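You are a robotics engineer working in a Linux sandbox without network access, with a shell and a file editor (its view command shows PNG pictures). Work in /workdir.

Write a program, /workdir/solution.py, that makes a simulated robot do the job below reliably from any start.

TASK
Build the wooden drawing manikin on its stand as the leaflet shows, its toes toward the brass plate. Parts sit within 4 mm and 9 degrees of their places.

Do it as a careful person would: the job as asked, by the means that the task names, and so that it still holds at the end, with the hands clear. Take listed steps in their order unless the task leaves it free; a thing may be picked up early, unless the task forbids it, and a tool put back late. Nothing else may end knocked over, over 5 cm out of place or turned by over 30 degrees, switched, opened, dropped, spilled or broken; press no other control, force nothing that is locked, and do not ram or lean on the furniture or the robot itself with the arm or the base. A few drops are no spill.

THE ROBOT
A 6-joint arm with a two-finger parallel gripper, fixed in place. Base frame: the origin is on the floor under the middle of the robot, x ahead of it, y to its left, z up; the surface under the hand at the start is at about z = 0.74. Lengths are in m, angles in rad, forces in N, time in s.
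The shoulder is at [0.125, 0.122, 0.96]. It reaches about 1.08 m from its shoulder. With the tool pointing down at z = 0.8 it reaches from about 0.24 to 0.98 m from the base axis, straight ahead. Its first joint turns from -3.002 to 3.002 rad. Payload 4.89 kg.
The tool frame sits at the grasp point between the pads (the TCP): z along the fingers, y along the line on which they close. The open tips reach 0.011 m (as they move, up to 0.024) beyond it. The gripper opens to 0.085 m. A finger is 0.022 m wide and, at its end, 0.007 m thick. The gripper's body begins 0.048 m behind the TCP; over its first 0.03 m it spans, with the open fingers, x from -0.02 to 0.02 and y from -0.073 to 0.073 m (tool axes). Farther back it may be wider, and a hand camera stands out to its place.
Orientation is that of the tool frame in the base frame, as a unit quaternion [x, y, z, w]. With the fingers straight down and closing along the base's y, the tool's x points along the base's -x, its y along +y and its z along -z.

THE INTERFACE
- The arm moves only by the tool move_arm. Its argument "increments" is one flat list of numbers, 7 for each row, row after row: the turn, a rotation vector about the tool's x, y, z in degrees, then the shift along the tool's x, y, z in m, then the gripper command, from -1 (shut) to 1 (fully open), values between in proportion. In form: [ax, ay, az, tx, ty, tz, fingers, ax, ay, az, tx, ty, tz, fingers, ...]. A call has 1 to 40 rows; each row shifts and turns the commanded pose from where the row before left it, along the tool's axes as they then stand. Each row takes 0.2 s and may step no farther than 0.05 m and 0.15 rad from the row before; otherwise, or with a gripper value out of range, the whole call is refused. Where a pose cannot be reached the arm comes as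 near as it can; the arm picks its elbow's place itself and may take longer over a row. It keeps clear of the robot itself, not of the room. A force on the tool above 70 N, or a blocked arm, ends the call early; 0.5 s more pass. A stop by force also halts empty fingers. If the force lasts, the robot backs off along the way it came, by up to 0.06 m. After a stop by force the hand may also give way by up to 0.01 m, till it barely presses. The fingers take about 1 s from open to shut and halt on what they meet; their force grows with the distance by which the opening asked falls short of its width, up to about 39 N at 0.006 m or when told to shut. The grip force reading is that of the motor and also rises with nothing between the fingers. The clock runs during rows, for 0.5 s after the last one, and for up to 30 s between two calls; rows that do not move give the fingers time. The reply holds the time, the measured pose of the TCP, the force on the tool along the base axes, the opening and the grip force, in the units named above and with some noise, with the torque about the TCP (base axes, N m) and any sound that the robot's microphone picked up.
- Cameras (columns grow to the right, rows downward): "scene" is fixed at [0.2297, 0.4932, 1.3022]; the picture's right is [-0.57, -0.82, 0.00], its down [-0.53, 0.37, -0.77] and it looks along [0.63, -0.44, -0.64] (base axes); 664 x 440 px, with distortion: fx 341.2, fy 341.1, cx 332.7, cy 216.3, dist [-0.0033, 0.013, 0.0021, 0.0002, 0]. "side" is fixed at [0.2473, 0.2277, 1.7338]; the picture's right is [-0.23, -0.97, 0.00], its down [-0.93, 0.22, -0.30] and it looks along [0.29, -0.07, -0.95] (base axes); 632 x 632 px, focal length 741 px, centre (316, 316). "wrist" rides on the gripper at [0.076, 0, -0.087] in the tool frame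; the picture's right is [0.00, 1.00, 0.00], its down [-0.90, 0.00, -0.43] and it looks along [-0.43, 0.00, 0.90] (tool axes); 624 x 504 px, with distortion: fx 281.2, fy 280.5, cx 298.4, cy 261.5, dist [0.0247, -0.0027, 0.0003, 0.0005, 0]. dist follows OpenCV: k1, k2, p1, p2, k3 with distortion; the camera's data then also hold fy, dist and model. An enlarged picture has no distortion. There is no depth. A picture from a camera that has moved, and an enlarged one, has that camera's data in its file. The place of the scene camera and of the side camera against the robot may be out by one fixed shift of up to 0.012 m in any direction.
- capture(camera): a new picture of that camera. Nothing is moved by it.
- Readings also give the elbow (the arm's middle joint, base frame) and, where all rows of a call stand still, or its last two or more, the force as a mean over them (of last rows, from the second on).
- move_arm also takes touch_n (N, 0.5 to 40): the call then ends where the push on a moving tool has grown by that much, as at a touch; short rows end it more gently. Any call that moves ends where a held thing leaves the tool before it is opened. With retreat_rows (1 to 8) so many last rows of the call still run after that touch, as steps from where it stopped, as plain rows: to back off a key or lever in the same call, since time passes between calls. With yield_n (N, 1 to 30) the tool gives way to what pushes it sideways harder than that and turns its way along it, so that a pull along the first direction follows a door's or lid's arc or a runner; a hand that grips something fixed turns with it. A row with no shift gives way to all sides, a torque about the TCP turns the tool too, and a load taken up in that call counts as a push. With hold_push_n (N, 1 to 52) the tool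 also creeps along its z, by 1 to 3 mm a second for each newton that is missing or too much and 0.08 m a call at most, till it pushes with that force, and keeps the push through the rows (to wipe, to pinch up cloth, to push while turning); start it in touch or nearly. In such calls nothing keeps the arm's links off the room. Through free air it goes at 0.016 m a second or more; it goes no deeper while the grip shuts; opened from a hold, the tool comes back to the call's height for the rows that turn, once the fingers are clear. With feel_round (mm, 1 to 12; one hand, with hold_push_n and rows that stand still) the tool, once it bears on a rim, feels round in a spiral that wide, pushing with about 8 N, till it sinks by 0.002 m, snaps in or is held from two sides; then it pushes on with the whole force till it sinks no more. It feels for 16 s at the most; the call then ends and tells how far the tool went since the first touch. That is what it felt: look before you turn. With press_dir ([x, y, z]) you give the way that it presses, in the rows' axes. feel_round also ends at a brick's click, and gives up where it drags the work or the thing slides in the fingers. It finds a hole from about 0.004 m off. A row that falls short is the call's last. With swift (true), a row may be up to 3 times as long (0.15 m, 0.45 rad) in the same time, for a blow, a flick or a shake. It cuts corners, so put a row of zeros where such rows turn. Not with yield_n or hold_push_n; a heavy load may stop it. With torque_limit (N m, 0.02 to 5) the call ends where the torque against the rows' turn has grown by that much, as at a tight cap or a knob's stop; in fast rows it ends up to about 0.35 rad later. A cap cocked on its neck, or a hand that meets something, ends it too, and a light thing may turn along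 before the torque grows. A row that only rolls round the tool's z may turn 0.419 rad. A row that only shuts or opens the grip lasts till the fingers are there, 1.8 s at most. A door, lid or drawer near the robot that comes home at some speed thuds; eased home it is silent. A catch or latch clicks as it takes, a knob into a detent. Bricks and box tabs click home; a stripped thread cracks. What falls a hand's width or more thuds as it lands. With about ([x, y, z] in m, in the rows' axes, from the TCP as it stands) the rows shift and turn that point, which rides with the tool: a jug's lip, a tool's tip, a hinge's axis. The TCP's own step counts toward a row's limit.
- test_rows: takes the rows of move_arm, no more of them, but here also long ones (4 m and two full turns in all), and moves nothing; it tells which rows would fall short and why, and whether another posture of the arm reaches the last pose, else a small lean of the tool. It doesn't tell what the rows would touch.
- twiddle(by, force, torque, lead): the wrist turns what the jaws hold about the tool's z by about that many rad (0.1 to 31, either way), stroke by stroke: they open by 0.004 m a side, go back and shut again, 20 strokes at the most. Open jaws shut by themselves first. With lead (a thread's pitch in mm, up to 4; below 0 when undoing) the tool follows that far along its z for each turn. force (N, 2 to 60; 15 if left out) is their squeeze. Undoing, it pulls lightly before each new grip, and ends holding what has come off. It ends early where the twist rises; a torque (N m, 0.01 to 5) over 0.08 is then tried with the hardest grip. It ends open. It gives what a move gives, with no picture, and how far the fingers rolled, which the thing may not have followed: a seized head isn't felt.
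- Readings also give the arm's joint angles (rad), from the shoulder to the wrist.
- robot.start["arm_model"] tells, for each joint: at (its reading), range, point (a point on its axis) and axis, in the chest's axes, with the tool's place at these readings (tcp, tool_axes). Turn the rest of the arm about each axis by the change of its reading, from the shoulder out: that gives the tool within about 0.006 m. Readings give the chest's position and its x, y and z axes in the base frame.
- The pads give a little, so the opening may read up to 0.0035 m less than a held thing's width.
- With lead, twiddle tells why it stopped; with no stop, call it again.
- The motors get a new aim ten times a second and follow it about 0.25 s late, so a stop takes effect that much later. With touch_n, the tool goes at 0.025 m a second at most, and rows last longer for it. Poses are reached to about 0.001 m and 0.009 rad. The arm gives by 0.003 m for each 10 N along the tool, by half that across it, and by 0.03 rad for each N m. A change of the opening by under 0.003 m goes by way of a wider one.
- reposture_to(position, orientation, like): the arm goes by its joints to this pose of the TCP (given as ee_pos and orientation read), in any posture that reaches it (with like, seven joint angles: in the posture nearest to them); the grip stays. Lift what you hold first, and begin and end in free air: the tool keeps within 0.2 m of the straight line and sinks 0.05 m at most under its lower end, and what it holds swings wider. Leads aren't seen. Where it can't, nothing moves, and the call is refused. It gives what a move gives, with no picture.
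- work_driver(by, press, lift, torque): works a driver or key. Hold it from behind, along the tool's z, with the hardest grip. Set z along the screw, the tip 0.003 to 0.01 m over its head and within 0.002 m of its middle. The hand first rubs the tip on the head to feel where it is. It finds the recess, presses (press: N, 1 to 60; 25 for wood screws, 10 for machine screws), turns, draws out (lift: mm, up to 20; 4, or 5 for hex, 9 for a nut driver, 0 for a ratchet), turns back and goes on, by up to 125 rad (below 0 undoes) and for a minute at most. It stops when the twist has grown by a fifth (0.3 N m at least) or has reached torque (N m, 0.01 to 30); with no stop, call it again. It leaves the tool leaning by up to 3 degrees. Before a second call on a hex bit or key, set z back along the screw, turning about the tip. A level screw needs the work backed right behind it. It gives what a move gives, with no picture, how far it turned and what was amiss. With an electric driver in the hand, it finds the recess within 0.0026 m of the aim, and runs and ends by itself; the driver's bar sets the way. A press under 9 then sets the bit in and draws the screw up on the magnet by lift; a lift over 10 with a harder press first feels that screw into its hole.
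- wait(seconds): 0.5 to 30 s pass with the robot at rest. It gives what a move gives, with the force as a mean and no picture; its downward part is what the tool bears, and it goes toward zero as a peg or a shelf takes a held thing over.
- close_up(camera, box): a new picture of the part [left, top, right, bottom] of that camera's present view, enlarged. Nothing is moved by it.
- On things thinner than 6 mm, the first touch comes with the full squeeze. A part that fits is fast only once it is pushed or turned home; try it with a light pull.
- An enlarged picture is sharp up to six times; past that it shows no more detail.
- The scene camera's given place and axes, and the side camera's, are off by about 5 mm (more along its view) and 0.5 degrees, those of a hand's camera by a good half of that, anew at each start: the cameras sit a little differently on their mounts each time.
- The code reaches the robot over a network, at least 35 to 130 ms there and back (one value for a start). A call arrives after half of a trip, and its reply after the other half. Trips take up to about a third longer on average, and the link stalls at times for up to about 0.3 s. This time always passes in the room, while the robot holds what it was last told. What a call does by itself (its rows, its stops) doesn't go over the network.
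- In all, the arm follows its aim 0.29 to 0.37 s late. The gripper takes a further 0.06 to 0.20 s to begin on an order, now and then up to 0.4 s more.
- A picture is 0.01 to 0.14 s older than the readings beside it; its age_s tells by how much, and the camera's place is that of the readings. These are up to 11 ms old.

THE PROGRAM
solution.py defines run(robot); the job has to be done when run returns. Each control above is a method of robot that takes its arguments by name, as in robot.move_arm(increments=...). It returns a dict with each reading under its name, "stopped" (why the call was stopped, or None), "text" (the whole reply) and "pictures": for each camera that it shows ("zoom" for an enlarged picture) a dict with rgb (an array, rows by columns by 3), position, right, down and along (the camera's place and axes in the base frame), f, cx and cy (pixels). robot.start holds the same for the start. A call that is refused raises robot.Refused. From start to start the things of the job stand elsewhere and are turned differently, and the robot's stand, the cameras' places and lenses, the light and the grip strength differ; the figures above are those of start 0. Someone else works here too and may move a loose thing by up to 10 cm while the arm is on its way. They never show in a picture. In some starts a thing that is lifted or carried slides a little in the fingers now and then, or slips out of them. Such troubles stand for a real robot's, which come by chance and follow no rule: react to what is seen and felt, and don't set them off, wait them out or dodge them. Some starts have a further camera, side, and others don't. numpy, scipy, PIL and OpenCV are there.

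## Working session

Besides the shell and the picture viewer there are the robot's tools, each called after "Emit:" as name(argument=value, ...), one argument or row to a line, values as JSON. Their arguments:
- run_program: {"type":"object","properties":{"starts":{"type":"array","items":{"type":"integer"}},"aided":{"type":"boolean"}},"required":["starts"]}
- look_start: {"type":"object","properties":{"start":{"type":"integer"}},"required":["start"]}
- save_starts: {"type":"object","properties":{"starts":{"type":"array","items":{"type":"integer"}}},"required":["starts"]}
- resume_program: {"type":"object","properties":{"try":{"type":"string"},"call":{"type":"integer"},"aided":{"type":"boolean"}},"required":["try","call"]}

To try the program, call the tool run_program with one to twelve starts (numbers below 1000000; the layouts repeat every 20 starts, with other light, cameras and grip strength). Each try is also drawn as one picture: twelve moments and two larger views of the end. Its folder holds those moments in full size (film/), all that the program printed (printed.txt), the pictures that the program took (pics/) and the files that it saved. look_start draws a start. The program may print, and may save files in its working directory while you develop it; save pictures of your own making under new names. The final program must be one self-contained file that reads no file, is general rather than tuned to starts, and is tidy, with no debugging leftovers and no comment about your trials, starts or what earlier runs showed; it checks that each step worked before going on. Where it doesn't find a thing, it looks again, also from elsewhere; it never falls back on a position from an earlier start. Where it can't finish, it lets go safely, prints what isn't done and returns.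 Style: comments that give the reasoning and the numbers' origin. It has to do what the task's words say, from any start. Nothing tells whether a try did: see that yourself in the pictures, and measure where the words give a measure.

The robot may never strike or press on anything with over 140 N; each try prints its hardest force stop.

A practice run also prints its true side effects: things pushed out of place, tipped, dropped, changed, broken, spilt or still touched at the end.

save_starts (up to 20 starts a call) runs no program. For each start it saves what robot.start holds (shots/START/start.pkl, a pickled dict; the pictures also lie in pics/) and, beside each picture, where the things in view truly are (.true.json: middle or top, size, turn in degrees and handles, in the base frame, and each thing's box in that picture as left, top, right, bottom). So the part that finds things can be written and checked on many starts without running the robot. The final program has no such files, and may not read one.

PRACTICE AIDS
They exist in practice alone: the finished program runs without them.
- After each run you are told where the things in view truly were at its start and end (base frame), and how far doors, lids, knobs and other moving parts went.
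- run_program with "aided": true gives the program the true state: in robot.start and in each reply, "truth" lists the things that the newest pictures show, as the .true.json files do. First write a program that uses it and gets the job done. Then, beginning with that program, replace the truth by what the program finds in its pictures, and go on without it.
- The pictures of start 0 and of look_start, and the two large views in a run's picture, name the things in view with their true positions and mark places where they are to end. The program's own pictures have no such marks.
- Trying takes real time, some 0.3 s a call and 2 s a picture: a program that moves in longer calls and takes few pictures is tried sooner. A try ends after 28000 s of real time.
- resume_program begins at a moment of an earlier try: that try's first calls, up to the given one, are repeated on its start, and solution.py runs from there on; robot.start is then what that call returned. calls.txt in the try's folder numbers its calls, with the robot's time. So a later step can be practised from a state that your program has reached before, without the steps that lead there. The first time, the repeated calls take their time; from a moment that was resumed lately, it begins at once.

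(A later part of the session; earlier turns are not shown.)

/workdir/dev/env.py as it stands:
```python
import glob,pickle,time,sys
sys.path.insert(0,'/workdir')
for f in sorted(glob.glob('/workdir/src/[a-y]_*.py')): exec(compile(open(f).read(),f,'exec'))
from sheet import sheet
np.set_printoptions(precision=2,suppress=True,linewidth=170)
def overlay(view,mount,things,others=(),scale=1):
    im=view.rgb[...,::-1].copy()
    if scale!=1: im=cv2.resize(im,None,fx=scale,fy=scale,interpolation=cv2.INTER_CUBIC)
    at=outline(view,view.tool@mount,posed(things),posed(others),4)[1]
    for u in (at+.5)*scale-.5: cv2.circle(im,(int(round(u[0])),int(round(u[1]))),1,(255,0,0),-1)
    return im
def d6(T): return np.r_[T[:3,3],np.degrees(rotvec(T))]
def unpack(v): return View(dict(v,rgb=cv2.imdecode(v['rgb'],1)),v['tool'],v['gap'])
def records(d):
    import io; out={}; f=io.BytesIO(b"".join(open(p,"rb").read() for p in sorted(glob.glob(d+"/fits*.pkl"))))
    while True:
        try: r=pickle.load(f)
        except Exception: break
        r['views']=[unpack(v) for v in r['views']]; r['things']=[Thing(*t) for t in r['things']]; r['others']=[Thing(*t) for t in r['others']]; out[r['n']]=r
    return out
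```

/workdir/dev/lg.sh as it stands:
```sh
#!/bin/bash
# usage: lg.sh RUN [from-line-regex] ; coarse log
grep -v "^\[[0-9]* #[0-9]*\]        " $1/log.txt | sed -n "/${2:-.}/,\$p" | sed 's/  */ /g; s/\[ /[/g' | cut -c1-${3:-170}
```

```bash
cd /workdir; cat src/j_job.py src/z_run.py
```

```text
# ---------------------------------------------------------------- the job

# With how many newtons a part is pushed home: first, and if that isn't enough. The chamfers turn a push into a
# sideways force, and at shoulder height 1 N of that tips the stand; an elbow sinks under even less.
PUSHES = {"foot": (3.5, 7), "shin": (3.5, 7), "thigh": (3.5, 7), "pelvis": (2.5, 5), "waist ball": (2.5, 5),
          "chest": (2.5, 5), "head": (2.5, 5), "upper arm": (2.5,), "forearm": (0.7,)}
# Where the socket is tried, round by round: (along the camera's view, across it). A chamfer catches 1.6 mm of error;
# the arm's own error is new with each move, and the camera is least sure along its view.
PROBES = [[(0, 0)], [(0, 0), (1.6, 0), (-1.6, 0)], [(0, 1.5), (0, -1.5), (3, 0), (-3, 0)]]
# An arm that is let go tips about the rim of its shoulder till the peg holds it.
SAG = shift(10.5, 0, 0) @ about("y", 3.7) @ shift(-10.5, 0, 0)


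class Seat:
    """A part's place, on the seats below. plunge is how far above that place its socket meets the peg, pin or rod.

    The chest has some play on the rod and each arm on its shoulder, so the place of an arm's part is given in
    the frame of the part that carries it; any other in that of the stand.
    """

    def __init__(self, kind, x, z, plunge, below=(), yaw=0):
        self.kind, self.plunge, self.below = kind, plunge, below
        self.pose = upright((x, 0, z), yaw)
        self.carrier = below[0] if kind in ("upper arm", "forearm") else None
        self.sag = SAG if kind == "upper arm" else np.eye(4)
        self.part = None


def seats():
    """In the leaflet's order. Each height is the one below plus that part's own; the rod ends at 233, the pins at 50."""
    feet = [Seat("foot", x, 20, 30) for x in (-16, 16)]
    shins = [Seat("shin", x, 40, 10, [foot]) for x, foot in zip((-16, 16), feet)]
    thighs = [Seat("thigh", x, 98, 10, [shin]) for x, shin in zip((-16, 16), shins)]
    pelvis = Seat("pelvis", 0, 158, 75, thighs)
    ball = Seat("waist ball", 0, 186, 47, [pelvis])
    chest = Seat("chest", 0, 204, 29, [ball])
    head = Seat("head", 0, 261.15, 10, [chest])
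    arms = [Seat("upper arm", x, 34.07, 10, [chest], yaw) for x, yaw in ((-42, 180), (42, 0))]
    return feet + shins + thighs + [pelvis, ball, chest, head] + arms + [Seat("forearm", 52, 14.57, 10, [arm]) for arm in arms]


class Job(Handler):
    def __init__(self, robot):
        super().__init__(robot)
        self.seats = seats()
        self.lost_near = None   # where a part was missed that has not been looked for yet
        self.shaken = False     # whether something may have shifted the stand or knocked a part off it

    def place_of(self, seat):
        return (seat.carrier.part if seat.carrier else self.room.stand).pose @ seat.pose

    def ends_of(self, seat):
        return [self.place_of(seat) @ about("z", yaw) for yaw in ALIKE[seat.kind]]

    def nearest_end(self, seat, thing):
        return min(self.ends_of(seat), key=lambda end: apart(end, thing.pose)[1])

    def height_on(self, seat, thing):
        """How far above its place a part is that has the seat's peg, pin or rod in or under its socket; else None."""
        x, y, z = (inverse(self.place_of(seat)) @ thing.pose)[:3, 3]
        return z if np.hypot(x, y) < 8 and z < seat.plunge + 4 and lean_of(thing.pose) < 30 else None

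    # ------------------------------------------------------------ looking at what is built

    def follow_play(self, seats, views):
        """Fit the parts on these seats, each with all that it carries, within the play of its socket."""
        for seat in seats:
            parts = [seat.part]
            for other in self.seats:
                if other.part and other.carrier and other.carrier.part in parts:
                    parts.append(other.part)
            play = 0.7 if seat.carrier else 0.4
            fit = self.fit([seat.part], views, (play, play, 0.1, 0.1, 0.1, 3), 4, seat.part.pose)
            for part in parts if fit.match > 0.5 and fit.points > 25 else []:
                part.pose = fit.change @ part.pose

    def measure_carrier(self, seat):
        """From straight above the seat of an arm's part: where the play of chest and upper arm has put it."""
        carriers = [carrier for carrier in (seat.carrier.carrier, seat.carrier) if carrier]
        now = yaw_of(self.arm.aim @ about("x", 180))
        choices = [(distance, now + turn, 0) for distance in (220, 260, 320) for turn in (0, 45, -45, 90, -90, 135, -135, 180)]
        if self.view_from(self.place_of(seat)[:3, 3], choices, (0, -0.42, 1)):
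            for carrier in carriers:
                self.follow_play([carrier], [self.zoom(np.vstack([carrier.part.corners + 6, carrier.part.corners - 6]))])

    def side_views(self, things):
        """For each of these parts on the stand, its pictures from the manikin's left and right."""
        points, views = np.vstack([thing.corners for thing in things]), [[] for _ in things]
        for turn in (-50, 50):
            choices = [(distance, yaw_of(self.room.stand.pose) - 90 + side + turn + more, tilt)
                       for more in (0, 20, -20) for side in (0, 180) for distance in range(280, 500, 40) for tilt in (35, 20)]
            if self.view_from((points.min(0) + points.max(0)) / 2, choices, (0, -0.2, 1)):
                for thing, its_views in zip(things, views):
                    its_views.append(self.zoom((thing.middle + CUBE * (thing.shape.radius + 5) * 0.8)))
        return views

    def find_on(self, seat, thing, views, starts):
        """The pose near its seat in which the views show a part best, fitted from each of starts; or None."""
        play, best = 1.5 if seat.carrier else 0.5, (0.5, None)
        for index, start in enumerate(starts):
            freedom = (2, 2, 3, 5, 5, 6) if index else (play, play, 3, 1, 1, 3)
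            thing.pose = start
            fit = self.fit([thing], views, freedom, 3, start)
            # The first start is the likeliest, so another must fit clearly better.
            if fit.points >= 25 and fit.match - 0.08 * bool(index) > best[0]:
                best = fit.match - 0.08 * bool(index), fit.change @ start
        thing.pose = starts[0] if best[1] is None else best[1]
        return best[1]

    def is_home(self, seat, thing):
        """Within three quarters of the task's 4 mm and 9 degrees, which leaves the rest for the camera's error."""
        off = inverse(self.nearest_end(seat, thing) @ seat.sag) @ thing.pose
        return np.linalg.norm(off[:3, 3]) < 3 and lean_of(off) < 6.5 and (ALIKE[seat.kind] is ROUND or abs(yaw_of(off)) < 6.5)

    def examine(self, seat, thing, views):
        """Tell from side views whether a part is home. One that has stuck sits higher, and may lean."""
        end = self.nearest_end(seat, thing) @ seat.sag
        heights = sorted({0, 5, 10, *range(int(seat.plunge), 10, -5)})
        starts = [end] + [end @ shift(0, 0, height) for height in heights] \
            + [end @ shift(0, 0, 6) @ about(axis, lean) for axis in "xy" for lean in (-10, 10)]
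        if self.find_on(seat, thing, views, starts) is None:
            raise Lost(thing, "did not stay on")
        if not self.is_home(seat, thing):
            raise Trouble(f"the {thing.kind} is not home")

    def check_seat(self, seat, thing):
        """See that the part just let go is home: from where the hand is, and in doubt from two sides."""
        if self.find_on(seat, thing, [self.zoom(thing.corners)], [thing.pose @ seat.sag]) is None \
                or not self.is_home(seat, thing):
            self.examine(seat, thing, self.side_views([thing])[0])
        thing.pose = self.nearest_end(seat, thing) @ seat.sag   # the socket is more exact than the camera
        seat.part = thing
        self.room.built.append(thing)

    def inspect(self):
        """Measure the stand anew and look at the parts that carry nothing: if these are home, so is all below them."""
        self.measure_stand()
        filled = [seat for seat in self.seats if seat.part]
        tops = [seat for seat in filled if not any(seat in other.below for other in filled)]
        for seat in tops:
            if seat.carrier:
                self.measure_carrier(seat)
        for seat, views in zip(tops, self.side_views([seat.part for seat in tops]) if tops else []):
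            thing, pose = seat.part, seat.part.pose
            try:
                self.examine(seat, thing, views)
            except Trouble:
                seat.part = None
                self.room.built.remove(thing)
                raise
            thing.pose = pose
        self.shaken = False

    # ------------------------------------------------------------ fitting a part

    def press(self, seat, end):
        """Lower the part along its seat's axis, giving way to what the chamfers tell. Gives the height that is left."""
        arm, pushes = self.arm, list(PUSHES[seat.kind])

        def height(tool):
            return (inverse(end) @ tool @ self.load.grip)[2, 3]

        for _ in range(10):
            arm.feel(shift(*-end[:3, 2] * (height(arm.aim) + 3)) @ arm.aim, pushes[0], 2)
            if height(arm.pose) < 1.5:
                break
            arm.rest()
            sideways = arm.force * (1, 1, 0)
            if np.linalg.norm(sideways) > 0.7 + 0.15 * abs(arm.force[2]):
                # The arm gives 0.15 mm for each newton; a little more gets it off the chamfer.
                arm.send([shift(*unit(sideways) * min(0.35 + 0.15 * np.linalg.norm(sideways), 1)) @ arm.aim])
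            elif len(pushes) > 1:
                pushes.pop(0)
            else:
                break
        return height(arm.pose)

    def insert(self, seat, end, probes):
        """Try the socket at each of the probes. Tells whether it went on so far that the part can be let go."""
        arm = self.arm
        entry = end @ shift(0, 0, seat.plunge + 2.5) @ inverse(self.load.grip)
        along, across = unit(entry[:3, 0] * (1, 1, 0)), unit(entry[:3, 1] * (1, 1, 0))
        for a, b in probes:
            arm.feel(shift(*along * a + across * b) @ entry, PUSHES[seat.kind][-1])
            # With 6.5 mm of the peg in its socket it stays on, and mostly drops home by itself.
            if self.press(seat, end) < seat.plunge - 6.5:
                return True
            arm.go(shift(*end[:3, 2] * (entry[2, 3] - arm.aim[2, 3])) @ arm.aim, 4)
        return False

    def place(self, seat):
        """Take the part in the fingers to its seat, and let go of it there."""
        end = None

        def hover():
            """The pose for the last look. A leg passes the rod by under 2 mm, so it keeps 8 mm farther off."""
            nonlocal end
            end = self.best_end(self.ends_of(seat))
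            if end is None:
                raise Trouble(f"the {seat.kind} has slid too far in the fingers")
            out = (end[:3, 3] - self.room.stand.pose[:3, 3]) * (1, 1, 0) / 2 * (seat.carrier is None)
            return shift(*out) @ end @ shift(0, 0, seat.plunge + 15) @ inverse(self.load.grip)

        for probes in PROBES:
            if probes is not PROBES[0] and seat.carrier:
                self.measure_carrier(seat)
            self.reach(hover)
            if self.insert(seat, end, probes):
                return self.let_go(end)
            self.shaken = probes is not PROBES[0]
        raise Trouble(f"the {seat.kind} does not go on")

    def reseat(self, seat):
        """Set a part straight that has stuck on its way down, and push it home. Pulling might lift what is below."""
        arm, load = self.arm, self.load
        end, height = self.nearest_end(seat, load.thing), self.height_on(seat, load.thing) or 0
        arm.follow(line(arm.aim, end @ shift(0, 0, height) @ inverse(load.grip), 1, 2))
        if self.press(seat, end) > seat.plunge - 6.5:
            raise Trouble(f"the {seat.kind} is stuck")
        self.let_go(end)

    def unload(self, seat):
        """Get the hand empty after a mishap."""
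        arm, load, thing = self.arm, self.load, self.load.thing
        arm.rest()
        thing.pose = arm.pose @ load.grip
        height = self.height_on(seat, thing)
        if arm.gap > load.gap - 6:
            if height is not None:
                arm.feel(shift(0, 0, seat.plunge + 15 - height) @ arm.aim, 10)
            self.put_aside()
            raise Lost(thing, "is to be looked at anew")
        if height is not None:   # it may have fallen home
            self.let_go(self.nearest_end(seat, thing))
            return self.check_seat(seat, thing)
        self.load, self.shaken = None, self.shaken or not self.room.keeps_off(arm.pose, arm.gap)
        raise Lost(thing, "slipped out of the fingers")

    # ------------------------------------------------------------ the whole of it

    def step(self, seat):
        """Get one part onto the seat, or at least to where it can be taken there."""
        if self.lost_near is not None or seat.kind not in [thing.kind for thing in self.loose]:
            self.search(seat.kind, self.lost_near)
            self.lost_near = None
        if seat.carrier:
            self.measure_carrier(seat)
        parts = [thing for thing in self.loose if thing.kind == seat.kind]
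        stuck = [thing for thing in parts if self.height_on(seat, thing) is not None]
        plans = [(plan, thing) for thing in stuck or parts if (plan := self.best_grip(thing, self.ends_of(seat)))]
        direct = bool(plans)
        plans = plans or [(plan, thing) for thing in parts if (plan := self.halfway(thing, self.place_of(seat)))]
        if not plans:
            raise Lost(parts[0], "can't be gripped as it seems to lie")
        (_, grip, end), thing = min(plans, key=lambda plan: plan[0][0])
        self.take(thing, grip)
        if thing in stuck:
            self.reseat(seat)
        else:
            self.lift()
            if not direct:
                return self.set_down([end])
            self.place(seat)
        self.check_seat(seat, thing)
        self.misses = []

    def order_legs(self):
        """Of two parts side by side, that one goes first whose seat would be harder to get at beside the other."""
        for index in (0, 2, 4):
            pair, costs = self.seats[index:index + 2], []
            for seat, other in (pair, pair[::-1]):
                self.room.things.append(Thing(other.kind, self.place_of(other)))
                costs.append(self.last_grips(seat.kind, self.place_of(seat))[0][0])
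                self.room.things.pop()
            self.seats[index:index + 2] = pair if costs[0] >= costs[1] else pair[::-1]

    def build(self):
        self.find_scene()
        self.measure_stand(calibrate=True)
        self.search("foot")
        self.order_legs()
        tries = collections.Counter()
        while True:
            seat = next((seat for seat in self.seats if not seat.part), None)
            tries[seat] += 1
            if tries[seat] > 24:
                raise Hopeless("trying again has not helped")
            try:
                if self.load:
                    self.unload(seat)
                elif self.shaken or not seat:
                    self.inspect()
                    if not seat:
                        return
                else:
                    self.step(seat)
            except Trouble as trouble:
                print(f"Trying again: {trouble}.")
                self.misses.append(self.arm.pose)
                if isinstance(trouble, Lost):
                    self.lost_near = trouble.thing.middle
                    self.forget(trouble.thing)

    def give_up(self):
        """Put down what is held, if need be right below the hand, and take the hand clear."""
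        arm, room = self.arm, self.room
        if self.load:
            with contextlib.suppress(Trouble):
                self.put_aside()
        if self.load:
            arm.feel(shift(0, 0, room.table - hand_bottom(arm.aim, arm.gap, self.load)) @ arm.aim, 2)
            self.let_go(arm.pose @ self.load.grip)
        if room.stand:
            self.look_down_on(room.stand.middle)


def run(robot):
    job = Job(robot)
    try:
        job.build()
        print("The manikin is built.")
    except (Trouble, Hopeless, robot.Refused) as reason:
        print(f"Stopped: {reason}. Not on the stand:", ", ".join(seat.kind for seat in job.seats if not seat.part) or "nothing")
        with contextlib.suppress(Trouble, Hopeless, robot.Refused):
            job.give_up()
```

```bash
cd /workdir; cat dev/dbg.py dev/exp1.py dev/exp3.py dev/dry.py dev/env.py dev/lg.sh dev/sub.py; ls runs; ls runs/018*
```

```text
import pickle,time,sys,traceback
np.set_printoptions(precision=2,suppress=True,linewidth=200)
LOG=open('log.txt','w',buffering=1); T0=time.time(); NP=[0]; NC=[0]; TRUE={}; LASTV=[None]; RECN=[0,None]
def log(*a): print(f'[{time.time()-T0:.0f} #{NC[0]}]',*a,file=LOG)
def rec(d):
    if RECN[1] is None or RECN[1].tell()>3e7: RECN[0]+=1; RECN[1]=open(f'fits{RECN[0]}.pkl','wb')
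    pickle.dump(d,RECN[1]); RECN[1].flush()
def overlay(view,mount,things,others=(),scale=1):
    im=view.rgb[...,::-1].copy()
    at=outline(view,view.tool@mount,posed(things),posed(others),4)[1]
    for u in at: cv2.circle(im,(int(round(u[0])),int(round(u[1]))),1,(255,0,0),-1)
    return im
def save(name,im):
    NP[0]+=1; cv2.imwrite(f'ov_{NP[0]:03d}_{name.replace(" ","_")}.jpg',im,[1,80])
def d6(T): return np.r_[T[:3,3],np.degrees(rotvec(T))]
def packv(v): return dict(rgb=cv2.imencode('.jpg',v.rgb,[1,97,cv2.IMWRITE_JPEG_SAMPLING_FACTOR,cv2.IMWRITE_JPEG_SAMPLING_FACTOR_444])[1],f=v.f,cx=v.centre[0]+.5,cy=v.centre[1]+.5,tool=v.tool,gap=v.gap)
_fit=Lookout.fit; PEND=[]
def terr(self,t):
    """true middle less mine"""
    tr=getattr(self.arm.robot,'truth_',None)
    if not tr: return []
    c=[np.array(o['centre'])*1000-t.middle for o in tr if t.kind in o['name'] and 'centre' in o]
    if not c: return ['T?']
    o=[o for o in tr if t.kind in o['name'] and 'centre' in o][int(np.argmin([np.linalg.norm(x) for x in c]))]
    extra=['yaw %.1f'%wrapped(o['yaw']-yaw_of(t.pose),180)] if t.kind in('forearm','upper arm','chest') and 'yaw' in o else []
    return ['T',np.round(min(c,key=np.linalg.norm),1),*extra]
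def flush():
    if not PEND: return
    P=PEND[:]; PEND.clear(); self,who,f,th,oth,views,freedom,doubt,k,mount=max(P,key=lambda p:p[2].match*min(1,p[2].points/60))
    now=[Thing(a,f.change@b) for a,b in th]; others=[Thing(*o) for o in oth]
    save(who+'_'+th[0][0],overlay(views[-1 if who=='identify' else 0],f.mount,now,others))
    log(f'fit{NP[0]}',who,th[0][0],d6(inverse(f.pivot)@f.change@f.pivot),'match %.2f'%f.match,*(['worst %.2f'%f.worst] if len(views)>1 else []),f.points,*([] if who=='stand_has_moved' else terr(self,now[0])),*([d6(inverse(mount)@f.mount)] if k.get('mount_freedom') else []),*(['of',np.array([p[2].match for p in P])[:12]] if len(P)>1 else []))
    rec(dict(n=NP[0],who=who,things=th,others=oth,views=[packv(v) for v in views],mount=mount,pivot=f.pivot,freedom=freedom,doubt=doubt,k=k))
def fit_dbg(self,things,views,freedom,doubt,pivot=None,**k):
    fr=sys._getframe(1); fr=fr.f_back if fr.f_code.co_name in('refit','find_on') else fr; who=fr.f_code.co_name
    if PEND and (PEND[0][5][0] is not views[0] or PEND[0][1]!=who): flush()
    f=_fit(self,things,views,freedom,doubt,pivot,**k)
    PEND.append((self,who,f,[(t.kind,t.pose) for t in things],[(t.kind,t.pose) for t in self.room.things if t not in things],views,freedom,doubt,k,self.arm.mount))
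    if who not in('identify','examine'): flush()
    return f
Lookout.fit=fit_dbg
KNOWN={'stopped','text','time_s','ee_pos','orientation','force','ft_torque','finger_gap','finger_force','joint angles','elbow','chest position','chest axes','pictures','truth','mean force',"joints allow a turn about the tool's z of"}
class Spy:
    def __init__(s,r): s.r=r; s.start=r.start; s.Refused=r.Refused; s.job=None; s.end=None; s.truth_=None
    def __getattr__(s,n):
        def call(**k):
            flush(); r=getattr(s.r,n)(**k); NC[0]+=1; s.last=r
            if r.get('truth'): s.truth_=r['truth']
            odd={a[:60]:str(b)[:80] for a,b in r.items() if a not in KNOWN and not a.startswith('stopped in row')}
            if 'ee_pos' in r:
                who=sys._getframe(1); names=[]
                while who and len(names)<6: names.append(who.f_code.co_name); who=who.f_back
                j=s.job; P=frame(Rotation.from_quat(r['orientation']).as_matrix(),np.array(r['ee_pos'])*1000)
                stop=r['stopped'] and ('TOUCH' if 'as much as' in r['stopped'] else 'STOP '+r['stopped'][:200])
                if ('insert' in names or 'press' in names) and s.end is not None and j.load:
                    Rz=s.job.room.stand.pose[:3,:3]
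                    log('      ',[q for q in names if q in('feel','rest','go','press')][0],Rz.T@s.end[:3,:3]@(inverse(s.end)@P@j.load.grip)[:3,3] if j.load.thing.kind!='forearm' else (inverse(j.place_of(s.seat))@P@j.load.grip)[:3,3],'F',Rz.T@r.get('mean force',r['force']),stop or '',odd or '')
                elif stop or odd or names[1]=='fingers': log('      ' if not(stop or odd) else '  !',*names[1:4],'gap',round(r['finger_gap']*1000,1),'F',r['force'],'z',r['ee_pos'][2],stop or '',odd or '')
            return r
        return call
_init=Lookout.__init__
def init_dbg(self,robot):
    spy=Spy(robot); _init(self,spy); spy.job=self; JOB[0]=self
Lookout.__init__=init_dbg
def wrap(cls,name,before=None,after=None):
    f=getattr(cls,name)
    def g(self,*a,**k):
        if before: before(self,*a,**k)
        try: r=f(self,*a,**k)
        except (Trouble,Hopeless) as e:
            flush()
            if not getattr(e,'logged',0): log('TROUBLE in',name,':',e); e.logged=1
            raise
        flush()
        if after: after(self,r,*a,**k)
        return r
    g.__code__=g.__code__.replace(co_name='_'); setattr(cls,name,g)
def slim(st):
    if not hasattr(slim,'v'): w=dict(st['pictures']['wrist']); w['rgb']=np.zeros_like(w['rgb']); slim.v={k:v for k,v in st.items() if k not in('truth','pictures')}; slim.v['pictures']={'wrist':w}
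    return slim.v
def state(self): return dict(things=[(t.kind,t.pose) for t in self.room.things],mount=self.arm.mount,cast=self.arm.cast,table=self.room.table,seats=[self.room.things.index(s.part) if s.part else None for s in self.seats],missing=list(self.missing),call=NC[0],aim=self.arm.aim,opening=self.arm.opening,lost_near=self.lost_near,start=slim(self.arm.robot.start))
STATES=[]
def b_step(s,seat):
    STATES.append(state(s)); pickle.dump(STATES,open('states.pkl','wb')); log('=====',seat.kind)
def b_ins(s,seat,end,*a): s.arm.robot.end=end; s.arm.robot.seat=seat; s.n0=NC[0]
wrap(Job,'insert',b_ins,lambda s,r,seat,end,*a:log('insert ->',r,'calls',NC[0]-s.n0,s.room.stand.pose[:3,:3].T@((s.arm.pose@s.load.grip)[:3,3]-end[:3,3])))
wrap(Job,'reseat',lambda s,seat:(log('RESEAT',s.height_on(seat,s.load.thing),round(lean_of(s.load.thing.pose),1)),b_ins(s,seat,s.nearest_end(seat,s.load.thing))))
wrap(Job,'step',b_step)
wrap(Handler,'take',lambda s,t,g,*a:log('take',t.kind,np.round(t.middle),'lean',round(lean_of(t.pose)),'cost',round(g.cost),'w',g.width,'pitch',round(lean_of(g.tool@about('x',180))),'com',np.round(moved(inverse(g.tool),t.shape.mass_centre))))
_ng=Likeness.new_grip; _lk=Likeness.__init__; JOB=[None]
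def lk(self,view,mount,thing,grip): _lk(self,view,mount,thing,grip); self.view=view
Likeness.__init__=lk
def new_grip(self,view):
    g=_ng(self,view); j=JOB[0]; t=j.load.thing; t.pose=view.tool@j.load.grip; e0=terr(j,t)
    m=np.eye(4) if g is None else g@inverse(self.grip); t.pose=view.tool@m@j.load.grip
    im=view.rgb[...,::-1].copy()
    for u in view.pixels(moved(inverse(self.mount)@m,self.points)): cv2.circle(im,(int(u[0]),int(u[1])),1,(255,0,0),-1)
    save('slide_'+t.kind,im)
    log(f'fit{NP[0]}','held' if g is None else 'SLID',t.kind,'gap %.1f'%view.gap,*e0,*([] if g is None else ['by',t.middle-moved(view.tool@j.load.grip,t.shape.middle),'turn',d6(m)[3:],*terr(j,t)]))
    rec(dict(n=NP[0],who='slide',things=[(t.kind,view.tool@self.grip)],others=[],views=[packv(self.view),packv(view)],mount=self.mount,grip=self.grip,err=e0))
    return g
Likeness.new_grip=new_grip
def b_id(s,*a): s.n1=len(s.room.things)
wrap(Lookout,'identify',b_id,lambda s,r,v,p:log('identify',np.round(p[:2]),'->',*((s.room.things[-1].kind,np.round(s.room.things[-1].middle,1),round(yaw_of(s.room.things[-1].pose)),'lean',round(lean_of(s.room.things[-1].pose))) if len(s.room.things)>s.n1 else ['none'])))
wrap(Lookout,'scan',lambda s,spot,turn=0:log('scan',np.round(spot[:2]),turn,'missing',len(s.missing)))
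wrap(Lookout,'forget',lambda s,t:log('FORGET',t.kind,np.round(t.middle)))
wrap(Lookout,'find_scene',None,lambda s,r:log('scene stand',s.room.stand.middle,round(yaw_of(s.room.stand.pose)),'leaflet',moved(s.room.leaflet.pose,(0,97,0))[:2],round(yaw_of(s.room.leaflet.pose)),'rack',s.room.rack and s.room.rack.middle,'cast',s.arm.cast))
wrap(Lookout,'measure_stand',lambda s,**k:log('MEASURE STAND'),lambda s,r,**k:log('stand',s.room.stand.middle,round(yaw_of(s.room.stand.pose),1),'table',round(s.room.table,2)))
wrap(Handler,'set_down',lambda s,e:log('SET DOWN',np.round(e[0][:3,3]),round(lean_of(e[0])),len(e)))
wrap(Job,'unload',lambda s,seat:log('UNLOAD gap',round(s.arm.gap,1),np.round(s.arm.pose[:3,3])))
wrap(Job,'measure_carrier',None,lambda s,r,seat:log('arms',*[f"{t.kind} {np.round(moved(inverse(s.room.stand.pose),t.pose[:3,3])[:2],1)} {wrapped(yaw_of(t.pose)-yaw_of(s.room.stand.pose),180):.1f}" for t in s.room.built if t.kind in('chest','upper arm')]))
def verdict(s):
    """true middles of the built parts less their nominal ones, in the true stand's frame"""
    tr=s.arm.robot.truth_
    st=[o for o in tr or [] if o['name'].endswith('stand')]
    if not st: return
    P=upright(np.array(st[0]['centre'])*1000,st[0]['yaw'])@shift(*-SHAPES['stand'].middle); P[2,3]=st[0]['foot_top_z'][0]*1000
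    def nominal(q): return (nominal(q.carrier) if q.carrier else P)@q.pose
    for q in s.seats:
        c=[(np.array(o['centre'])*1000-moved(nominal(q),SHAPES[q.kind].middle),o) for o in tr if q.kind in o['name']]
        if c:
            d,o=min(c,key=lambda x:np.linalg.norm(x[0])); log('VERDICT',q.kind,np.round(P[:3,:3].T@d,1),'' if ALIKE[q.kind] is ROUND else round(wrapped(o['yaw']-yaw_of(nominal(q)),360/len(ALIKE[q.kind])),1))
wrap(Job,'inspect',lambda s:log('===== inspect'),lambda s,r:log('inspected'))
_is_home=Job.is_home
def is_home(s,seat,thing):
    r=_is_home(s,seat,thing); flush(); off=inverse(s.nearest_end(seat,thing)@seat.sag)@thing.pose
    log('home' if r else 'NOT HOME',seat.kind,np.round(d6(off),1)); return r
Job.is_home=is_home
def b_build(s,r):
    s.arm.picture(); s.arm.robot.capture(camera='scene'); verdict(s)
wrap(Job,'build',None,b_build)
def run(robot):
    j=Job(robot)
    try: j.build()
    except (Trouble,Hopeless) as e: print('stopped',e); j.give_up()
def run(robot):
    j=Job(robot); arm,room=j.arm,j.room; plain=j.insert
    def insert(seat,end,probes):
        if seat.kind!='forearm' or abs(robot.start['ee_pos'][0]-.4594)>.001: return plain(seat,end,probes)
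        j.insert=plain
        grip=j.load.grip; P=j.place_of(seat); Rz=P[:3,:3]; ua=seat.carrier.part
        def where(): return (inverse(P)@arm.pose@grip)[:3,3]
        def at(x,y,z): return shift(*Rz@(x,y,0))@end@shift(0,0,z)@inverse(grip)
        def look(tag):
            v=j.zoom(ua.corners); save(tag,overlay(v,arm.mount,[ua])); j.load.thing.pose=arm.pose@grip
            log('LOOK',NP[0],tag,'arm',*terr(j,ua),'fore',*terr(j,j.load.thing),'stand',*terr(j,room.stand))
        look('before')
        arm.follow(line(arm.aim,at(4,0,12.5),4))
        for z in (11,10,9,8,7,6,5,4):
            arm.follow([at(4,0,z)]); arm.rest(); log('curve',where(),Rz.T@arm.force)
            if np.linalg.norm(arm.force)>1.6: break
        look('bent'); arm.follow(line(arm.aim,at(4,0,12.5),2)); look('after')
        for x,y,f,step in ((0,4,.6,1),(-4,0,.6,1),(4,0,.7,2),(0,0,.6,1),(0,0,.7,2),(1.2,0,.6,1),(-1.2,0,.6,1),(2,0,.6,1),(-2,0,.6,1),(0,1.2,.6,1),(0,0,.6,1)):
            arm.follow(line(arm.aim,at(x,y,12.5),4)); w0=where()
            t=arm.feel(at(x,y,-2),f,step); w=where(); f0=Rz.T@arm.force; arm.rest()
            log('try',x,y,f,step,'from',w0[:2],'to',w,'touch' if t else '',f0,Rz.T@arm.force)
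            look('down')
            arm.follow(line(arm.aim,at(x,y,12.5),2)); look('up')
        return plain(seat,end,probes)
    j.insert=insert
    try: j.build()
    except (Trouble,Hopeless) as e: print('stopped',e); j.give_up()
exec(open('/workdir/dev/env.py').read()); exec(open('/workdir/dev/truthy.py').read())
from tr import truth
def setup(s):
    class R: start=pickle.load(open(f'/workdir/shots/{s}/start.pkl','rb'))
    j=Job(R); room=j.room; arm=j.arm
    room.things=[t for t in things_of(truth(s))]
    room.stand,room.rack=[next(t for t in room.things if t.kind==k) for k in('stand','rack')]
    if not any(t.kind=='leaflet' for t in room.things):
        a=unit((room.rack.middle-room.stand.middle)*(1,1,0)); b=bearing_of(a)+180+20
        room.things.append(Thing('leaflet',upright(room.stand.pose[:3,3],b)@shift(200,260,0)))
        while min(np.linalg.norm(t.middle-room.things[-1].middle) if abs(moved(inverse(room.things[-1].pose),t.middle)[0])>260 else -moved(inverse(room.things[-1].pose),t.middle)[1] for t in room.things[:-1])<70: room.things[-1].pose=room.things[-1].pose@shift(0,10,0)
    room.leaflet=min([t for t in room.things if t.kind=='leaflet'],key=lambda t:np.linalg.norm(t.middle-room.stand.middle))
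    room.built=[room.stand]; j.missing=[]; j.rows=0; j.hi=[]; j.bad=[]; j.carry=0
    def follow(p,**k):
        j.rows+=len(p)+4.5; arm.aim=arm.pose=p[-1]; q=arm.kin.joints(p[-1]); arm.joints=arm.joints if q is None else q
        if j.load: j.hi.append(max((q@j.load.grip)[2,3] for q in p)-740); j.carry+=len(p)+4.5
        return False
    arm.follow=follow; arm.learn_aim=lambda:None; arm.allows=lambda p:True
    arm.picture=lambda box=None:np.linalg.norm((arm.pose@arm.mount)[:3,3]-room.stand.pose[:3,3]); j.stand_has_moved=lambda:False
    def slid():
        j.load.thing.pose=arm.pose@j.load.grip; return False
    j.load_has_slid=slid
    def fingers(o): arm.gap=arm.opening=o if o else j.w
    arm.fingers=fingers
    j.fit=lambda *a,**k:type('F',(),dict(match=.9,points=100,change=np.eye(4)))
    take=j.take
    def tk(t,g):
        j.w=g.width; take(t,g)
    j.take=tk; j.takes=[]
    def press(seat,end):
        arm.aim=arm.pose=end@inverse(j.load.grip); c=room.clearance(arm.aim,j.load.gap+9,but=j.load.thing,going_up=True)
        if c<5 or arm.joints[2]>2.65: j.bad.append(f'{seat.kind} clear {c:.1f} q3 {arm.kin.joints(arm.aim)[2]:.2f}')
        return 0
    j.press=press
    sd=j.set_down
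    def set_down(e): j.bad.append(f'half {j.load.thing.kind} {lean_of(e[0]):.0f}'); sd(e)
    j.set_down=set_down
    vf=j.view_from
    def view_from(*a):
        r=vf(*a); who=sys._getframe(1).f_code.co_name
        if not r and who in('measure_carrier','side_views'): j.bad.append('no '+who)
        return r
    j.view_from=view_from
    arm.aim=arm.pose=about('z',15)@shift(540,0,1130)@pointing(180,0)
    return j
def fill(j,seat):
    for _ in range(4):
        try: j.step(seat)
        except Trouble as e:
            j.bad.append(f'{seat.kind}: {e}'); break
        if seat.part: return True
    t=j.load.thing if j.load else next(t for t in j.loose if t.kind==seat.kind); j.load=None
    t.pose=j.place_of(seat)@seat.sag; seat.part=t; j.room.built.append(t); j.arm.aim=j.arm.pose=about('z',15)@shift(540,0,1130)@pointing(180,0)
< truncated lines 216-514 >
...per_arm.jpg
ov_113_slide_upper_arm.jpg
ov_114_stand_has_moved_stand.jpg
ov_115_slide_upper_arm.jpg
ov_116_stand_has_moved_stand.jpg
ov_117_slide_upper_arm.jpg
ov_118_stand_has_moved_stand.jpg
ov_119_check_seat_upper_arm.jpg
ov_120_follow_play_chest.jpg
ov_121_follow_play_upper_arm.jpg
ov_122_stand_has_moved_stand.jpg
ov_123_stand_has_moved_stand.jpg
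ov_124_take_forearm.jpg
ov_125_slide_forearm.jpg
ov_126_stand_has_moved_stand.jpg
ov_127_slide_forearm.jpg
ov_128_stand_has_moved_stand.jpg
ov_129_check_seat_forearm.jpg
ov_130_follow_play_chest.jpg
ov_131_follow_play_upper_arm.jpg
ov_132_stand_has_moved_stand.jpg
ov_133_stand_has_moved_stand.jpg
ov_134_take_forearm.jpg
ov_135_slide_forearm.jpg
ov_136_stand_has_moved_stand.jpg
ov_137_slide_forearm.jpg
ov_138_stand_has_moved_stand.jpg
ov_139_check_seat_forearm.jpg
ov_140_measure_stand_stand.jpg
ov_141_follow_play_chest.jpg
ov_142_follow_play_upper_arm.jpg
ov_143_follow_play_chest.jpg
ov_144_follow_play_upper_arm.jpg
ov_145_examine_head.jpg
ov_146_examine_forearm.jpg
ov_147_examine_forearm.jpg
pics
printed.txt
solution.py
states.pkl

runs/018_start16:
calls.txt
film
film.png
fits1.pkl
log.txt
ov_001_measure_stand_stand.jpg
ov_002_scan_rack.jpg
ov_003_identify_thigh.jpg
ov_004_identify_shin.jpg
ov_005_identify_thigh.jpg
ov_006_identify_forearm.jpg
ov_007_identify_shin.jpg
ov_008_identify_forearm.jpg
ov_009_identify_pelvis.jpg
ov_010_identify_pelvis.jpg
ov_011_identify_head.jpg
ov_012_identify_pelvis.jpg
ov_013_identify_upper_arm.jpg
ov_014_identify_waist_ball.jpg
ov_015_identify_upper_arm.jpg
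ov_016_identify_foot.jpg
ov_017_identify_foot.jpg
ov_018_identify_chest.jpg
ov_019_identify_waist_ball.jpg
ov_020_identify_waist_ball.jpg
ov_021_identify_waist_ball.jpg
ov_022_identify_waist_ball.jpg
ov_023_stand_has_moved_stand.jpg
ov_024_stand_has_moved_stand.jpg
ov_025_take_foot.jpg
ov_026_slide_foot.jpg
ov_027_stand_has_moved_stand.jpg
ov_028_slide_foot.jpg
ov_029_stand_has_moved_stand.jpg
ov_030_check_seat_foot.jpg
ov_031_take_foot.jpg
ov_032_slide_foot.jpg
ov_033_stand_has_moved_stand.jpg
ov_034_slide_foot.jpg
ov_035_stand_has_moved_stand.jpg
ov_036_check_seat_foot.jpg
ov_037_stand_has_moved_stand.jpg
ov_038_stand_has_moved_stand.jpg
ov_039_take_shin.jpg
ov_040_slide_shin.jpg
ov_041_stand_has_moved_stand.jpg
ov_042_slide_shin.jpg
ov_043_stand_has_moved_stand.jpg
ov_044_check_seat_shin.jpg
ov_045_take_shin.jpg
ov_046_slide_shin.jpg
ov_047_stand_has_moved_stand.jpg
ov_048_slide_shin.jpg
ov_049_stand_has_moved_stand.jpg
ov_050_slide_shin.jpg
ov_051_stand_has_moved_stand.jpg
ov_052_check_seat_shin.jpg
ov_053_take_thigh.jpg
ov_054_slide_thigh.jpg
ov_055_stand_has_moved_stand.jpg
ov_056_slide_thigh.jpg
ov_057_stand_has_moved_stand.jpg
ov_058_slide_thigh.jpg
ov_059_stand_has_moved_stand.jpg
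ov_060_check_seat_thigh.jpg
ov_061_stand_has_moved_stand.jpg
ov_062_stand_has_moved_stand.jpg
ov_063_take_thigh.jpg
ov_064_slide_thigh.jpg
ov_065_stand_has_moved_stand.jpg
ov_066_slide_thigh.jpg
ov_067_stand_has_moved_stand.jpg
ov_068_check_seat_thigh.jpg
ov_069_take_pelvis.jpg
ov_070_slide_pelvis.jpg
ov_071_slide_pelvis.jpg
ov_072_slide_pelvis.jpg
ov_073_check_seat_pelvis.jpg
ov_074_take_waist_ball.jpg
ov_075_slide_waist_ball.jpg
ov_076_slide_waist_ball.jpg
ov_077_check_seat_waist_ball.jpg
ov_078_take_chest.jpg
ov_079_slide_chest.jpg
ov_080_slide_chest.jpg
ov_081_slide_chest.jpg
ov_082_check_seat_chest.jpg
ov_083_take_head.jpg
ov_084_slide_head.jpg
ov_085_slide_head.jpg
ov_086_slide_head.jpg
ov_087_slide_head.jpg
ov_088_check_seat_head.jpg
ov_089_follow_play_chest.jpg
ov_090_take_upper_arm.jpg
ov_091_slide_upper_arm.jpg
ov_092_stand_has_moved_stand.jpg
ov_093_slide_upper_arm.jpg
ov_094_stand_has_moved_stand.jpg
ov_095_slide_upper_arm.jpg
ov_096_stand_has_moved_stand.jpg
ov_097_check_seat_upper_arm.jpg
ov_098_follow_play_chest.jpg
ov_099_stand_has_moved_stand.jpg
ov_100_stand_has_moved_stand.jpg
ov_101_take_upper_arm.jpg
ov_102_slide_upper_arm.jpg
ov_103_stand_has_moved_stand.jpg
ov_104_slide_upper_arm.jpg
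ov_105_stand_has_moved_stand.jpg
ov_106_check_seat_upper_arm.jpg
ov_107_follow_play_chest.jpg
ov_108_follow_play_upper_arm.jpg
ov_109_stand_has_moved_stand.jpg
ov_110_stand_has_moved_stand.jpg
ov_111_take_forearm.jpg
ov_112_slide_forearm.jpg
ov_113_stand_has_moved_stand.jpg
ov_114_slide_forearm.jpg
ov_115_stand_has_moved_stand.jpg
ov_116_follow_play_chest.jpg
ov_117_follow_play_upper_arm.jpg
ov_118_slide_forearm.jpg
ov_119_stand_has_moved_stand.jpg
ov_120_slide_forearm.jpg
ov_121_stand_has_moved_stand.jpg
ov_122_check_seat_forearm.jpg
ov_123_follow_play_chest.jpg
ov_124_follow_play_upper_arm.jpg
ov_125_stand_has_moved_stand.jpg
ov_126_stand_has_moved_stand.jpg
ov_127_take_forearm.jpg
pics
printed.txt
solution.py
states.pkl

runs/018_start17:
calls.txt
film
film.png
fits1.pkl
log.txt
ov_001_measure_stand_stand.jpg
ov_002_scan_rack.jpg
ov_003_identify_thigh.jpg
ov_004_identify_thigh.jpg
ov_005_identify_shin.jpg
ov_006_identify_head.jpg
ov_007_identify_shin.jpg
ov_008_identify_forearm.jpg
ov_009_identify_foot.jpg
ov_010_identify_forearm.jpg
ov_011_identify_chest.jpg
ov_012_identify_upper_arm.jpg
ov_013_identify_waist_ball.jpg
ov_014_identify_pelvis.jpg
ov_015_identify_upper_arm.jpg
ov_016_identify_foot.jpg
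ov_017_take_foot.jpg
ov_018_slide_foot.jpg
ov_019_stand_has_moved_stand.jpg
ov_020_slide_foot.jpg
ov_021_stand_has_moved_stand.jpg
ov_022_check_seat_foot.jpg
ov_023_take_foot.jpg
ov_024_slide_foot.jpg
ov_025_stand_has_moved_stand.jpg
ov_026_slide_foot.jpg
ov_027_stand_has_moved_stand.jpg
ov_028_slide_foot.jpg
ov_029_stand_has_moved_stand.jpg
ov_030_check_seat_foot.jpg
ov_031_take_shin.jpg
ov_032_slide_shin.jpg
ov_033_stand_has_moved_stand.jpg
ov_034_slide_shin.jpg
ov_035_stand_has_moved_stand.jpg
ov_036_slide_shin.jpg
ov_037_stand_has_moved_stand.jpg
ov_038_check_seat_shin.jpg
ov_039_take_shin.jpg
ov_040_slide_shin.jpg
ov_041_stand_has_moved_stand.jpg
ov_042_slide_shin.jpg
ov_043_stand_has_moved_stand.jpg
ov_044_slide_shin.jpg
ov_045_stand_has_moved_stand.jpg
ov_046_check_seat_shin.jpg
ov_047_take_thigh.jpg
ov_048_slide_thigh.jpg
ov_049_stand_has_moved_stand.jpg
ov_050_slide_thigh.jpg
ov_051_stand_has_moved_stand.jpg
ov_052_slide_thigh.jpg
ov_053_stand_has_moved_stand.jpg
ov_054_check_seat_thigh.jpg
ov_055_take_thigh.jpg
ov_056_slide_thigh.jpg
ov_057_stand_has_moved_stand.jpg
ov_058_slide_thigh.jpg
ov_059_stand_has_moved_stand.jpg
ov_060_slide_thigh.jpg
ov_061_stand_has_moved_stand.jpg
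ov_062_check_seat_thigh.jpg
ov_063_take_pelvis.jpg
ov_064_slide_pelvis.jpg
ov_065_slide_pelvis.jpg
ov_066_slide_pelvis.jpg
ov_067_check_seat_pelvis.jpg
ov_068_stand_has_moved_stand.jpg
ov_069_stand_has_moved_stand.jpg
ov_070_take_waist_ball.jpg
ov_071_slide_waist_ball.jpg
ov_072_slide_waist_ball.jpg
ov_073_check_seat_waist_ball.jpg
ov_074_stand_has_moved_stand.jpg
ov_075_stand_has_moved_stand.jpg
ov_076_take_chest.jpg
ov_077_slide_chest.jpg
ov_078_slide_chest.jpg
ov_079_slide_chest.jpg
ov_080_check_seat_chest.jpg
ov_081_stand_has_moved_stand.jpg
ov_082_stand_has_moved_stand.jpg
ov_083_take_head.jpg
ov_084_slide_head.jpg
ov_085_slide_head.jpg
ov_086_check_seat_head.jpg
ov_087_follow_play_chest.jpg
ov_088_stand_has_moved_stand.jpg
ov_089_stand_has_moved_stand.jpg
ov_090_take_upper_arm.jpg
ov_091_slide_upper_arm.jpg
ov_092_stand_has_moved_stand.jpg
ov_093_slide_upper_arm.jpg
ov_094_stand_has_moved_stand.jpg
ov_095_check_seat_upper_arm.jpg
ov_096_follow_play_chest.jpg
ov_097_stand_has_moved_stand.jpg
ov_098_stand_has_moved_stand.jpg
ov_099_take_upper_arm.jpg
ov_100_slide_upper_arm.jpg
ov_101_stand_has_moved_stand.jpg
ov_102_slide_upper_arm.jpg
ov_103_stand_has_moved_stand.jpg
ov_104_check_seat_upper_arm.jpg
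ov_105_follow_play_chest.jpg
ov_106_follow_play_upper_arm.jpg
ov_107_stand_has_moved_stand.jpg
ov_108_stand_has_moved_stand.jpg
ov_109_take_forearm.jpg
ov_110_slide_forearm.jpg
ov_111_stand_has_moved_stand.jpg
ov_112_slide_forearm.jpg
ov_113_stand_has_moved_stand.jpg
ov_114_check_seat_forearm.jpg
ov_115_follow_play_chest.jpg
ov_116_follow_play_upper_arm.jpg
ov_117_take_forearm.jpg
ov_118_slide_forearm.jpg
ov_119_stand_has_moved_stand.jpg
ov_120_slide_forearm.jpg
ov_121_stand_has_moved_stand.jpg
ov_122_slide_forearm.jpg
ov_123_stand_has_moved_stand.jpg
ov_124_check_seat_forearm.jpg
ov_125_measure_stand_stand.jpg
ov_126_follow_play_chest.jpg
ov_127_follow_play_upper_arm.jpg
ov_128_follow_play_chest.jpg
ov_129_follow_play_upper_arm.jpg
ov_130_examine_head.jpg
ov_131_examine_forearm.jpg
ov_132_examine_forearm.jpg
pics
printed.txt
solution.py
states.pkl

runs/018_start3:
calls.txt
film
film.png
fits1.pkl
log.txt
ov_001_measure_stand_stand.jpg
ov_002_scan_rack.jpg
ov_003_identify_pelvis.jpg
ov_004_identify_chest.jpg
ov_005_identify_shin.jpg
ov_006_identify_thigh.jpg
ov_007_identify_forearm.jpg
ov_008_identify_thigh.jpg
ov_009_identify_forearm.jpg
ov_010_identify_shin.jpg
ov_011_identify_foot.jpg
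ov_012_identify_foot.jpg
ov_013_identify_waist_ball.jpg
ov_014_identify_head.jpg
ov_015_identify_upper_arm.jpg
ov_016_identify_upper_arm.jpg
ov_017_take_foot.jpg
ov_018_slide_foot.jpg
ov_019_stand_has_moved_stand.jpg
ov_020_slide_foot.jpg
ov_021_stand_has_moved_stand.jpg
ov_022_slide_foot.jpg
ov_023_stand_has_moved_stand.jpg
ov_024_slide_foot.jpg
ov_025_stand_has_moved_stand.jpg
ov_026_check_seat_foot.jpg
ov_027_stand_has_moved_stand.jpg
ov_028_stand_has_moved_stand.jpg
ov_029_take_foot.jpg
ov_030_slide_foot.jpg
ov_031_stand_has_moved_stand.jpg
ov_032_slide_foot.jpg
ov_033_stand_has_moved_stand.jpg
ov_034_check_seat_foot.jpg
ov_035_take_shin.jpg
ov_036_slide_shin.jpg
ov_037_stand_has_moved_stand.jpg
ov_038_slide_shin.jpg
ov_039_stand_has_moved_stand.jpg
ov_040_slide_shin.jpg
ov_041_stand_has_moved_stand.jpg
ov_042_check_seat_shin.jpg
ov_043_take_shin.jpg
ov_044_slide_shin.jpg
ov_045_stand_has_moved_stand.jpg
ov_046_slide_shin.jpg
ov_047_stand_has_moved_stand.jpg
ov_048_slide_shin.jpg
ov_049_stand_has_moved_stand.jpg
ov_050_check_seat_shin.jpg
ov_051_take_thigh.jpg
ov_052_slide_thigh.jpg
ov_053_stand_has_moved_stand.jpg
ov_054_slide_thigh.jpg
ov_055_stand_has_moved_stand.jpg
ov_056_slide_thigh.jpg
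ov_057_stand_has_moved_stand.jpg
ov_058_check_seat_thigh.jpg
ov_059_stand_has_moved_stand.jpg
ov_060_stand_has_moved_stand.jpg
ov_061_take_thigh.jpg
ov_062_slide_thigh.jpg
ov_063_stand_has_moved_stand.jpg
ov_064_slide_thigh.jpg
ov_065_stand_has_moved_stand.jpg
ov_066_check_seat_thigh.jpg
ov_067_take_pelvis.jpg
ov_068_slide_pelvis.jpg
ov_069_slide_pelvis.jpg
ov_070_check_seat_pelvis.jpg
ov_071_stand_has_moved_stand.jpg
ov_072_stand_has_moved_stand.jpg
ov_073_take_waist_ball.jpg
ov_074_slide_waist_ball.jpg
ov_075_slide_waist_ball.jpg
ov_076_check_seat_waist_ball.jpg
ov_077_stand_has_moved_stand.jpg
ov_078_stand_has_moved_stand.jpg
ov_079_take_chest.jpg
ov_080_slide_chest.jpg
ov_081_slide_chest.jpg
ov_082_check_seat_chest.jpg
ov_083_stand_has_moved_stand.jpg
ov_084_stand_has_moved_stand.jpg
ov_085_take_head.jpg
ov_086_slide_head.jpg
ov_087_slide_head.jpg
ov_088_check_seat_head.jpg
ov_089_follow_play_chest.jpg
ov_090_take_upper_arm.jpg
ov_091_slide_upper_arm.jpg
ov_092_stand_has_moved_stand.jpg
ov_093_slide_upper_arm.jpg
ov_094_stand_has_moved_stand.jpg
ov_095_slide_upper_arm.jpg
ov_096_stand_has_moved_stand.jpg
ov_097_follow_play_chest.jpg
ov_098_slide_upper_arm.jpg
ov_099_stand_has_moved_stand.jpg
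ov_100_slide_upper_arm.jpg
ov_101_stand_has_moved_stand.jpg
ov_102_check_seat_upper_arm.jpg
ov_103_follow_play_chest.jpg
ov_104_stand_has_moved_stand.jpg
ov_105_stand_has_moved_stand.jpg
ov_106_take_upper_arm.jpg
ov_107_slide_upper_arm.jpg
ov_108_stand_has_moved_stand.jpg
ov_109_slide_upper_arm.jpg
ov_110_stand_has_moved_stand.jpg
ov_111_follow_play_chest.jpg
ov_112_slide_upper_arm.jpg
ov_113_stand_has_moved_stand.jpg
ov_114_slide_upper_arm.jpg
ov_115_stand_has_moved_stand.jpg
ov_116_check_seat_upper_arm.jpg
ov_117_follow_play_chest.jpg
ov_118_follow_play_upper_arm.jpg
ov_119_stand_has_moved_stand.jpg
ov_120_stand_has_moved_stand.jpg
ov_121_take_forearm.jpg
ov_122_slide_forearm.jpg
ov_123_stand_has_moved_stand.jpg
ov_124_slide_forearm.jpg
ov_125_stand_has_moved_stand.jpg
ov_126_set_down_forearm.jpg
ov_127_identify_forearm.jpg
ov_128_follow_play_chest.jpg
ov_129_follow_play_upper_arm.jpg
ov_130_stand_has_moved_stand.jpg
ov_131_stand_has_moved_stand.jpg
ov_132_take_forearm.jpg
ov_133_slide_forearm.jpg
ov_134_stand_has_moved_stand.jpg
ov_135_slide_forearm.jpg
ov_136_stand_has_moved_stand.jpg
ov_137_follow_play_chest.jpg
ov_138_follow_play_upper_arm.jpg
ov_139_slide_forearm.jpg
ov_140_stand_has_moved_stand.jpg
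ov_141_slide_forearm.jpg
ov_142_stand_has_moved_stand.jpg
ov_143_check_seat_forearm.jpg
ov_144_follow_play_chest.jpg
ov_145_follow_play_upper_arm.jpg
ov_146_stand_has_moved_stand.jpg
ov_147_stand_has_moved_stand.jpg
ov_148_take_forearm.jpg
ov_149_slide_forearm.jpg
ov_150_stand_has_moved_stand.jpg
ov_151_slide_forearm.jpg
ov_152_stand_has_moved_stand.jpg
ov_153_check_seat_forearm.jpg
ov_154_measure_stand_stand.jpg
ov_155_follow_play_chest.jpg
ov_156_follow_play_upper_arm.jpg
ov_157_follow_play_chest.jpg
ov_158_follow_play_upper_arm.jpg
ov_159_examine_head.jpg
ov_160_examine_forearm.jpg
ov_161_examine_forearm.jpg
pics
printed.txt
solution.py
states.pkl

runs/018_start9:
calls.txt
film
film.png
fits1.pkl
log.txt
ov_001_measure_stand_stand.jpg
ov_002_scan_rack.jpg
ov_003_identify_thigh.jpg
ov_004_identify_thigh.jpg
ov_005_identify_shin.jpg
ov_006_identify_shin.jpg
ov_007_identify_forearm.jpg
ov_008_identify_forearm.jpg
ov_009_identify_head.jpg
ov_010_identify_waist_ball.jpg
ov_011_identify_foot.jpg
ov_012_identify_pelvis.jpg
ov_013_identify_chest.jpg
ov_014_identify_upper_arm.jpg
ov_015_identify_upper_arm.jpg
ov_016_identify_foot.jpg
ov_017_take_foot.jpg
ov_018_slide_foot.jpg
ov_019_stand_has_moved_stand.jpg
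ov_020_slide_foot.jpg
ov_021_stand_has_moved_stand.jpg
ov_022_check_seat_foot.jpg
ov_023_examine_foot.jpg
ov_024_identify_foot.jpg
ov_025_identify_foot.jpg
ov_026_identify_foot.jpg
ov_027_identify_foot.jpg
ov_028_stand_has_moved_stand.jpg
ov_029_stand_has_moved_stand.jpg
ov_030_take_foot.jpg
ov_031_identify_foot.jpg
ov_032_identify_foot.jpg
ov_033_identify_foot.jpg
ov_034_identify_foot.jpg
ov_035_identify_foot.jpg
ov_036_identify_foot.jpg
ov_037_identify_foot.jpg
ov_038_identify_foot.jpg
ov_039_identify_foot.jpg
ov_040_identify_foot.jpg
ov_041_identify_foot.jpg
ov_042_identify_foot.jpg
ov_043_identify_foot.jpg
ov_044_identify_foot.jpg
ov_045_identify_foot.jpg
ov_046_identify_foot.jpg
ov_047_identify_foot.jpg
ov_048_identify_foot.jpg
ov_049_identify_foot.jpg
ov_050_stand_has_moved_stand.jpg
ov_051_stand_has_moved_stand.jpg
ov_052_take_foot.jpg
ov_053_identify_foot.jpg
ov_054_identify_foot.jpg
ov_055_identify_foot.jpg
ov_056_identify_foot.jpg
ov_057_identify_foot.jpg
ov_058_identify_foot.jpg
ov_059_identify_foot.jpg
ov_060_stand_has_moved_stand.jpg
ov_061_stand_has_moved_stand.jpg
ov_062_take_foot.jpg
ov_063_identify_foot.jpg
ov_064_identify_foot.jpg
ov_065_identify_foot.jpg
pics
printed.txt
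solution.py
states.pkl
```

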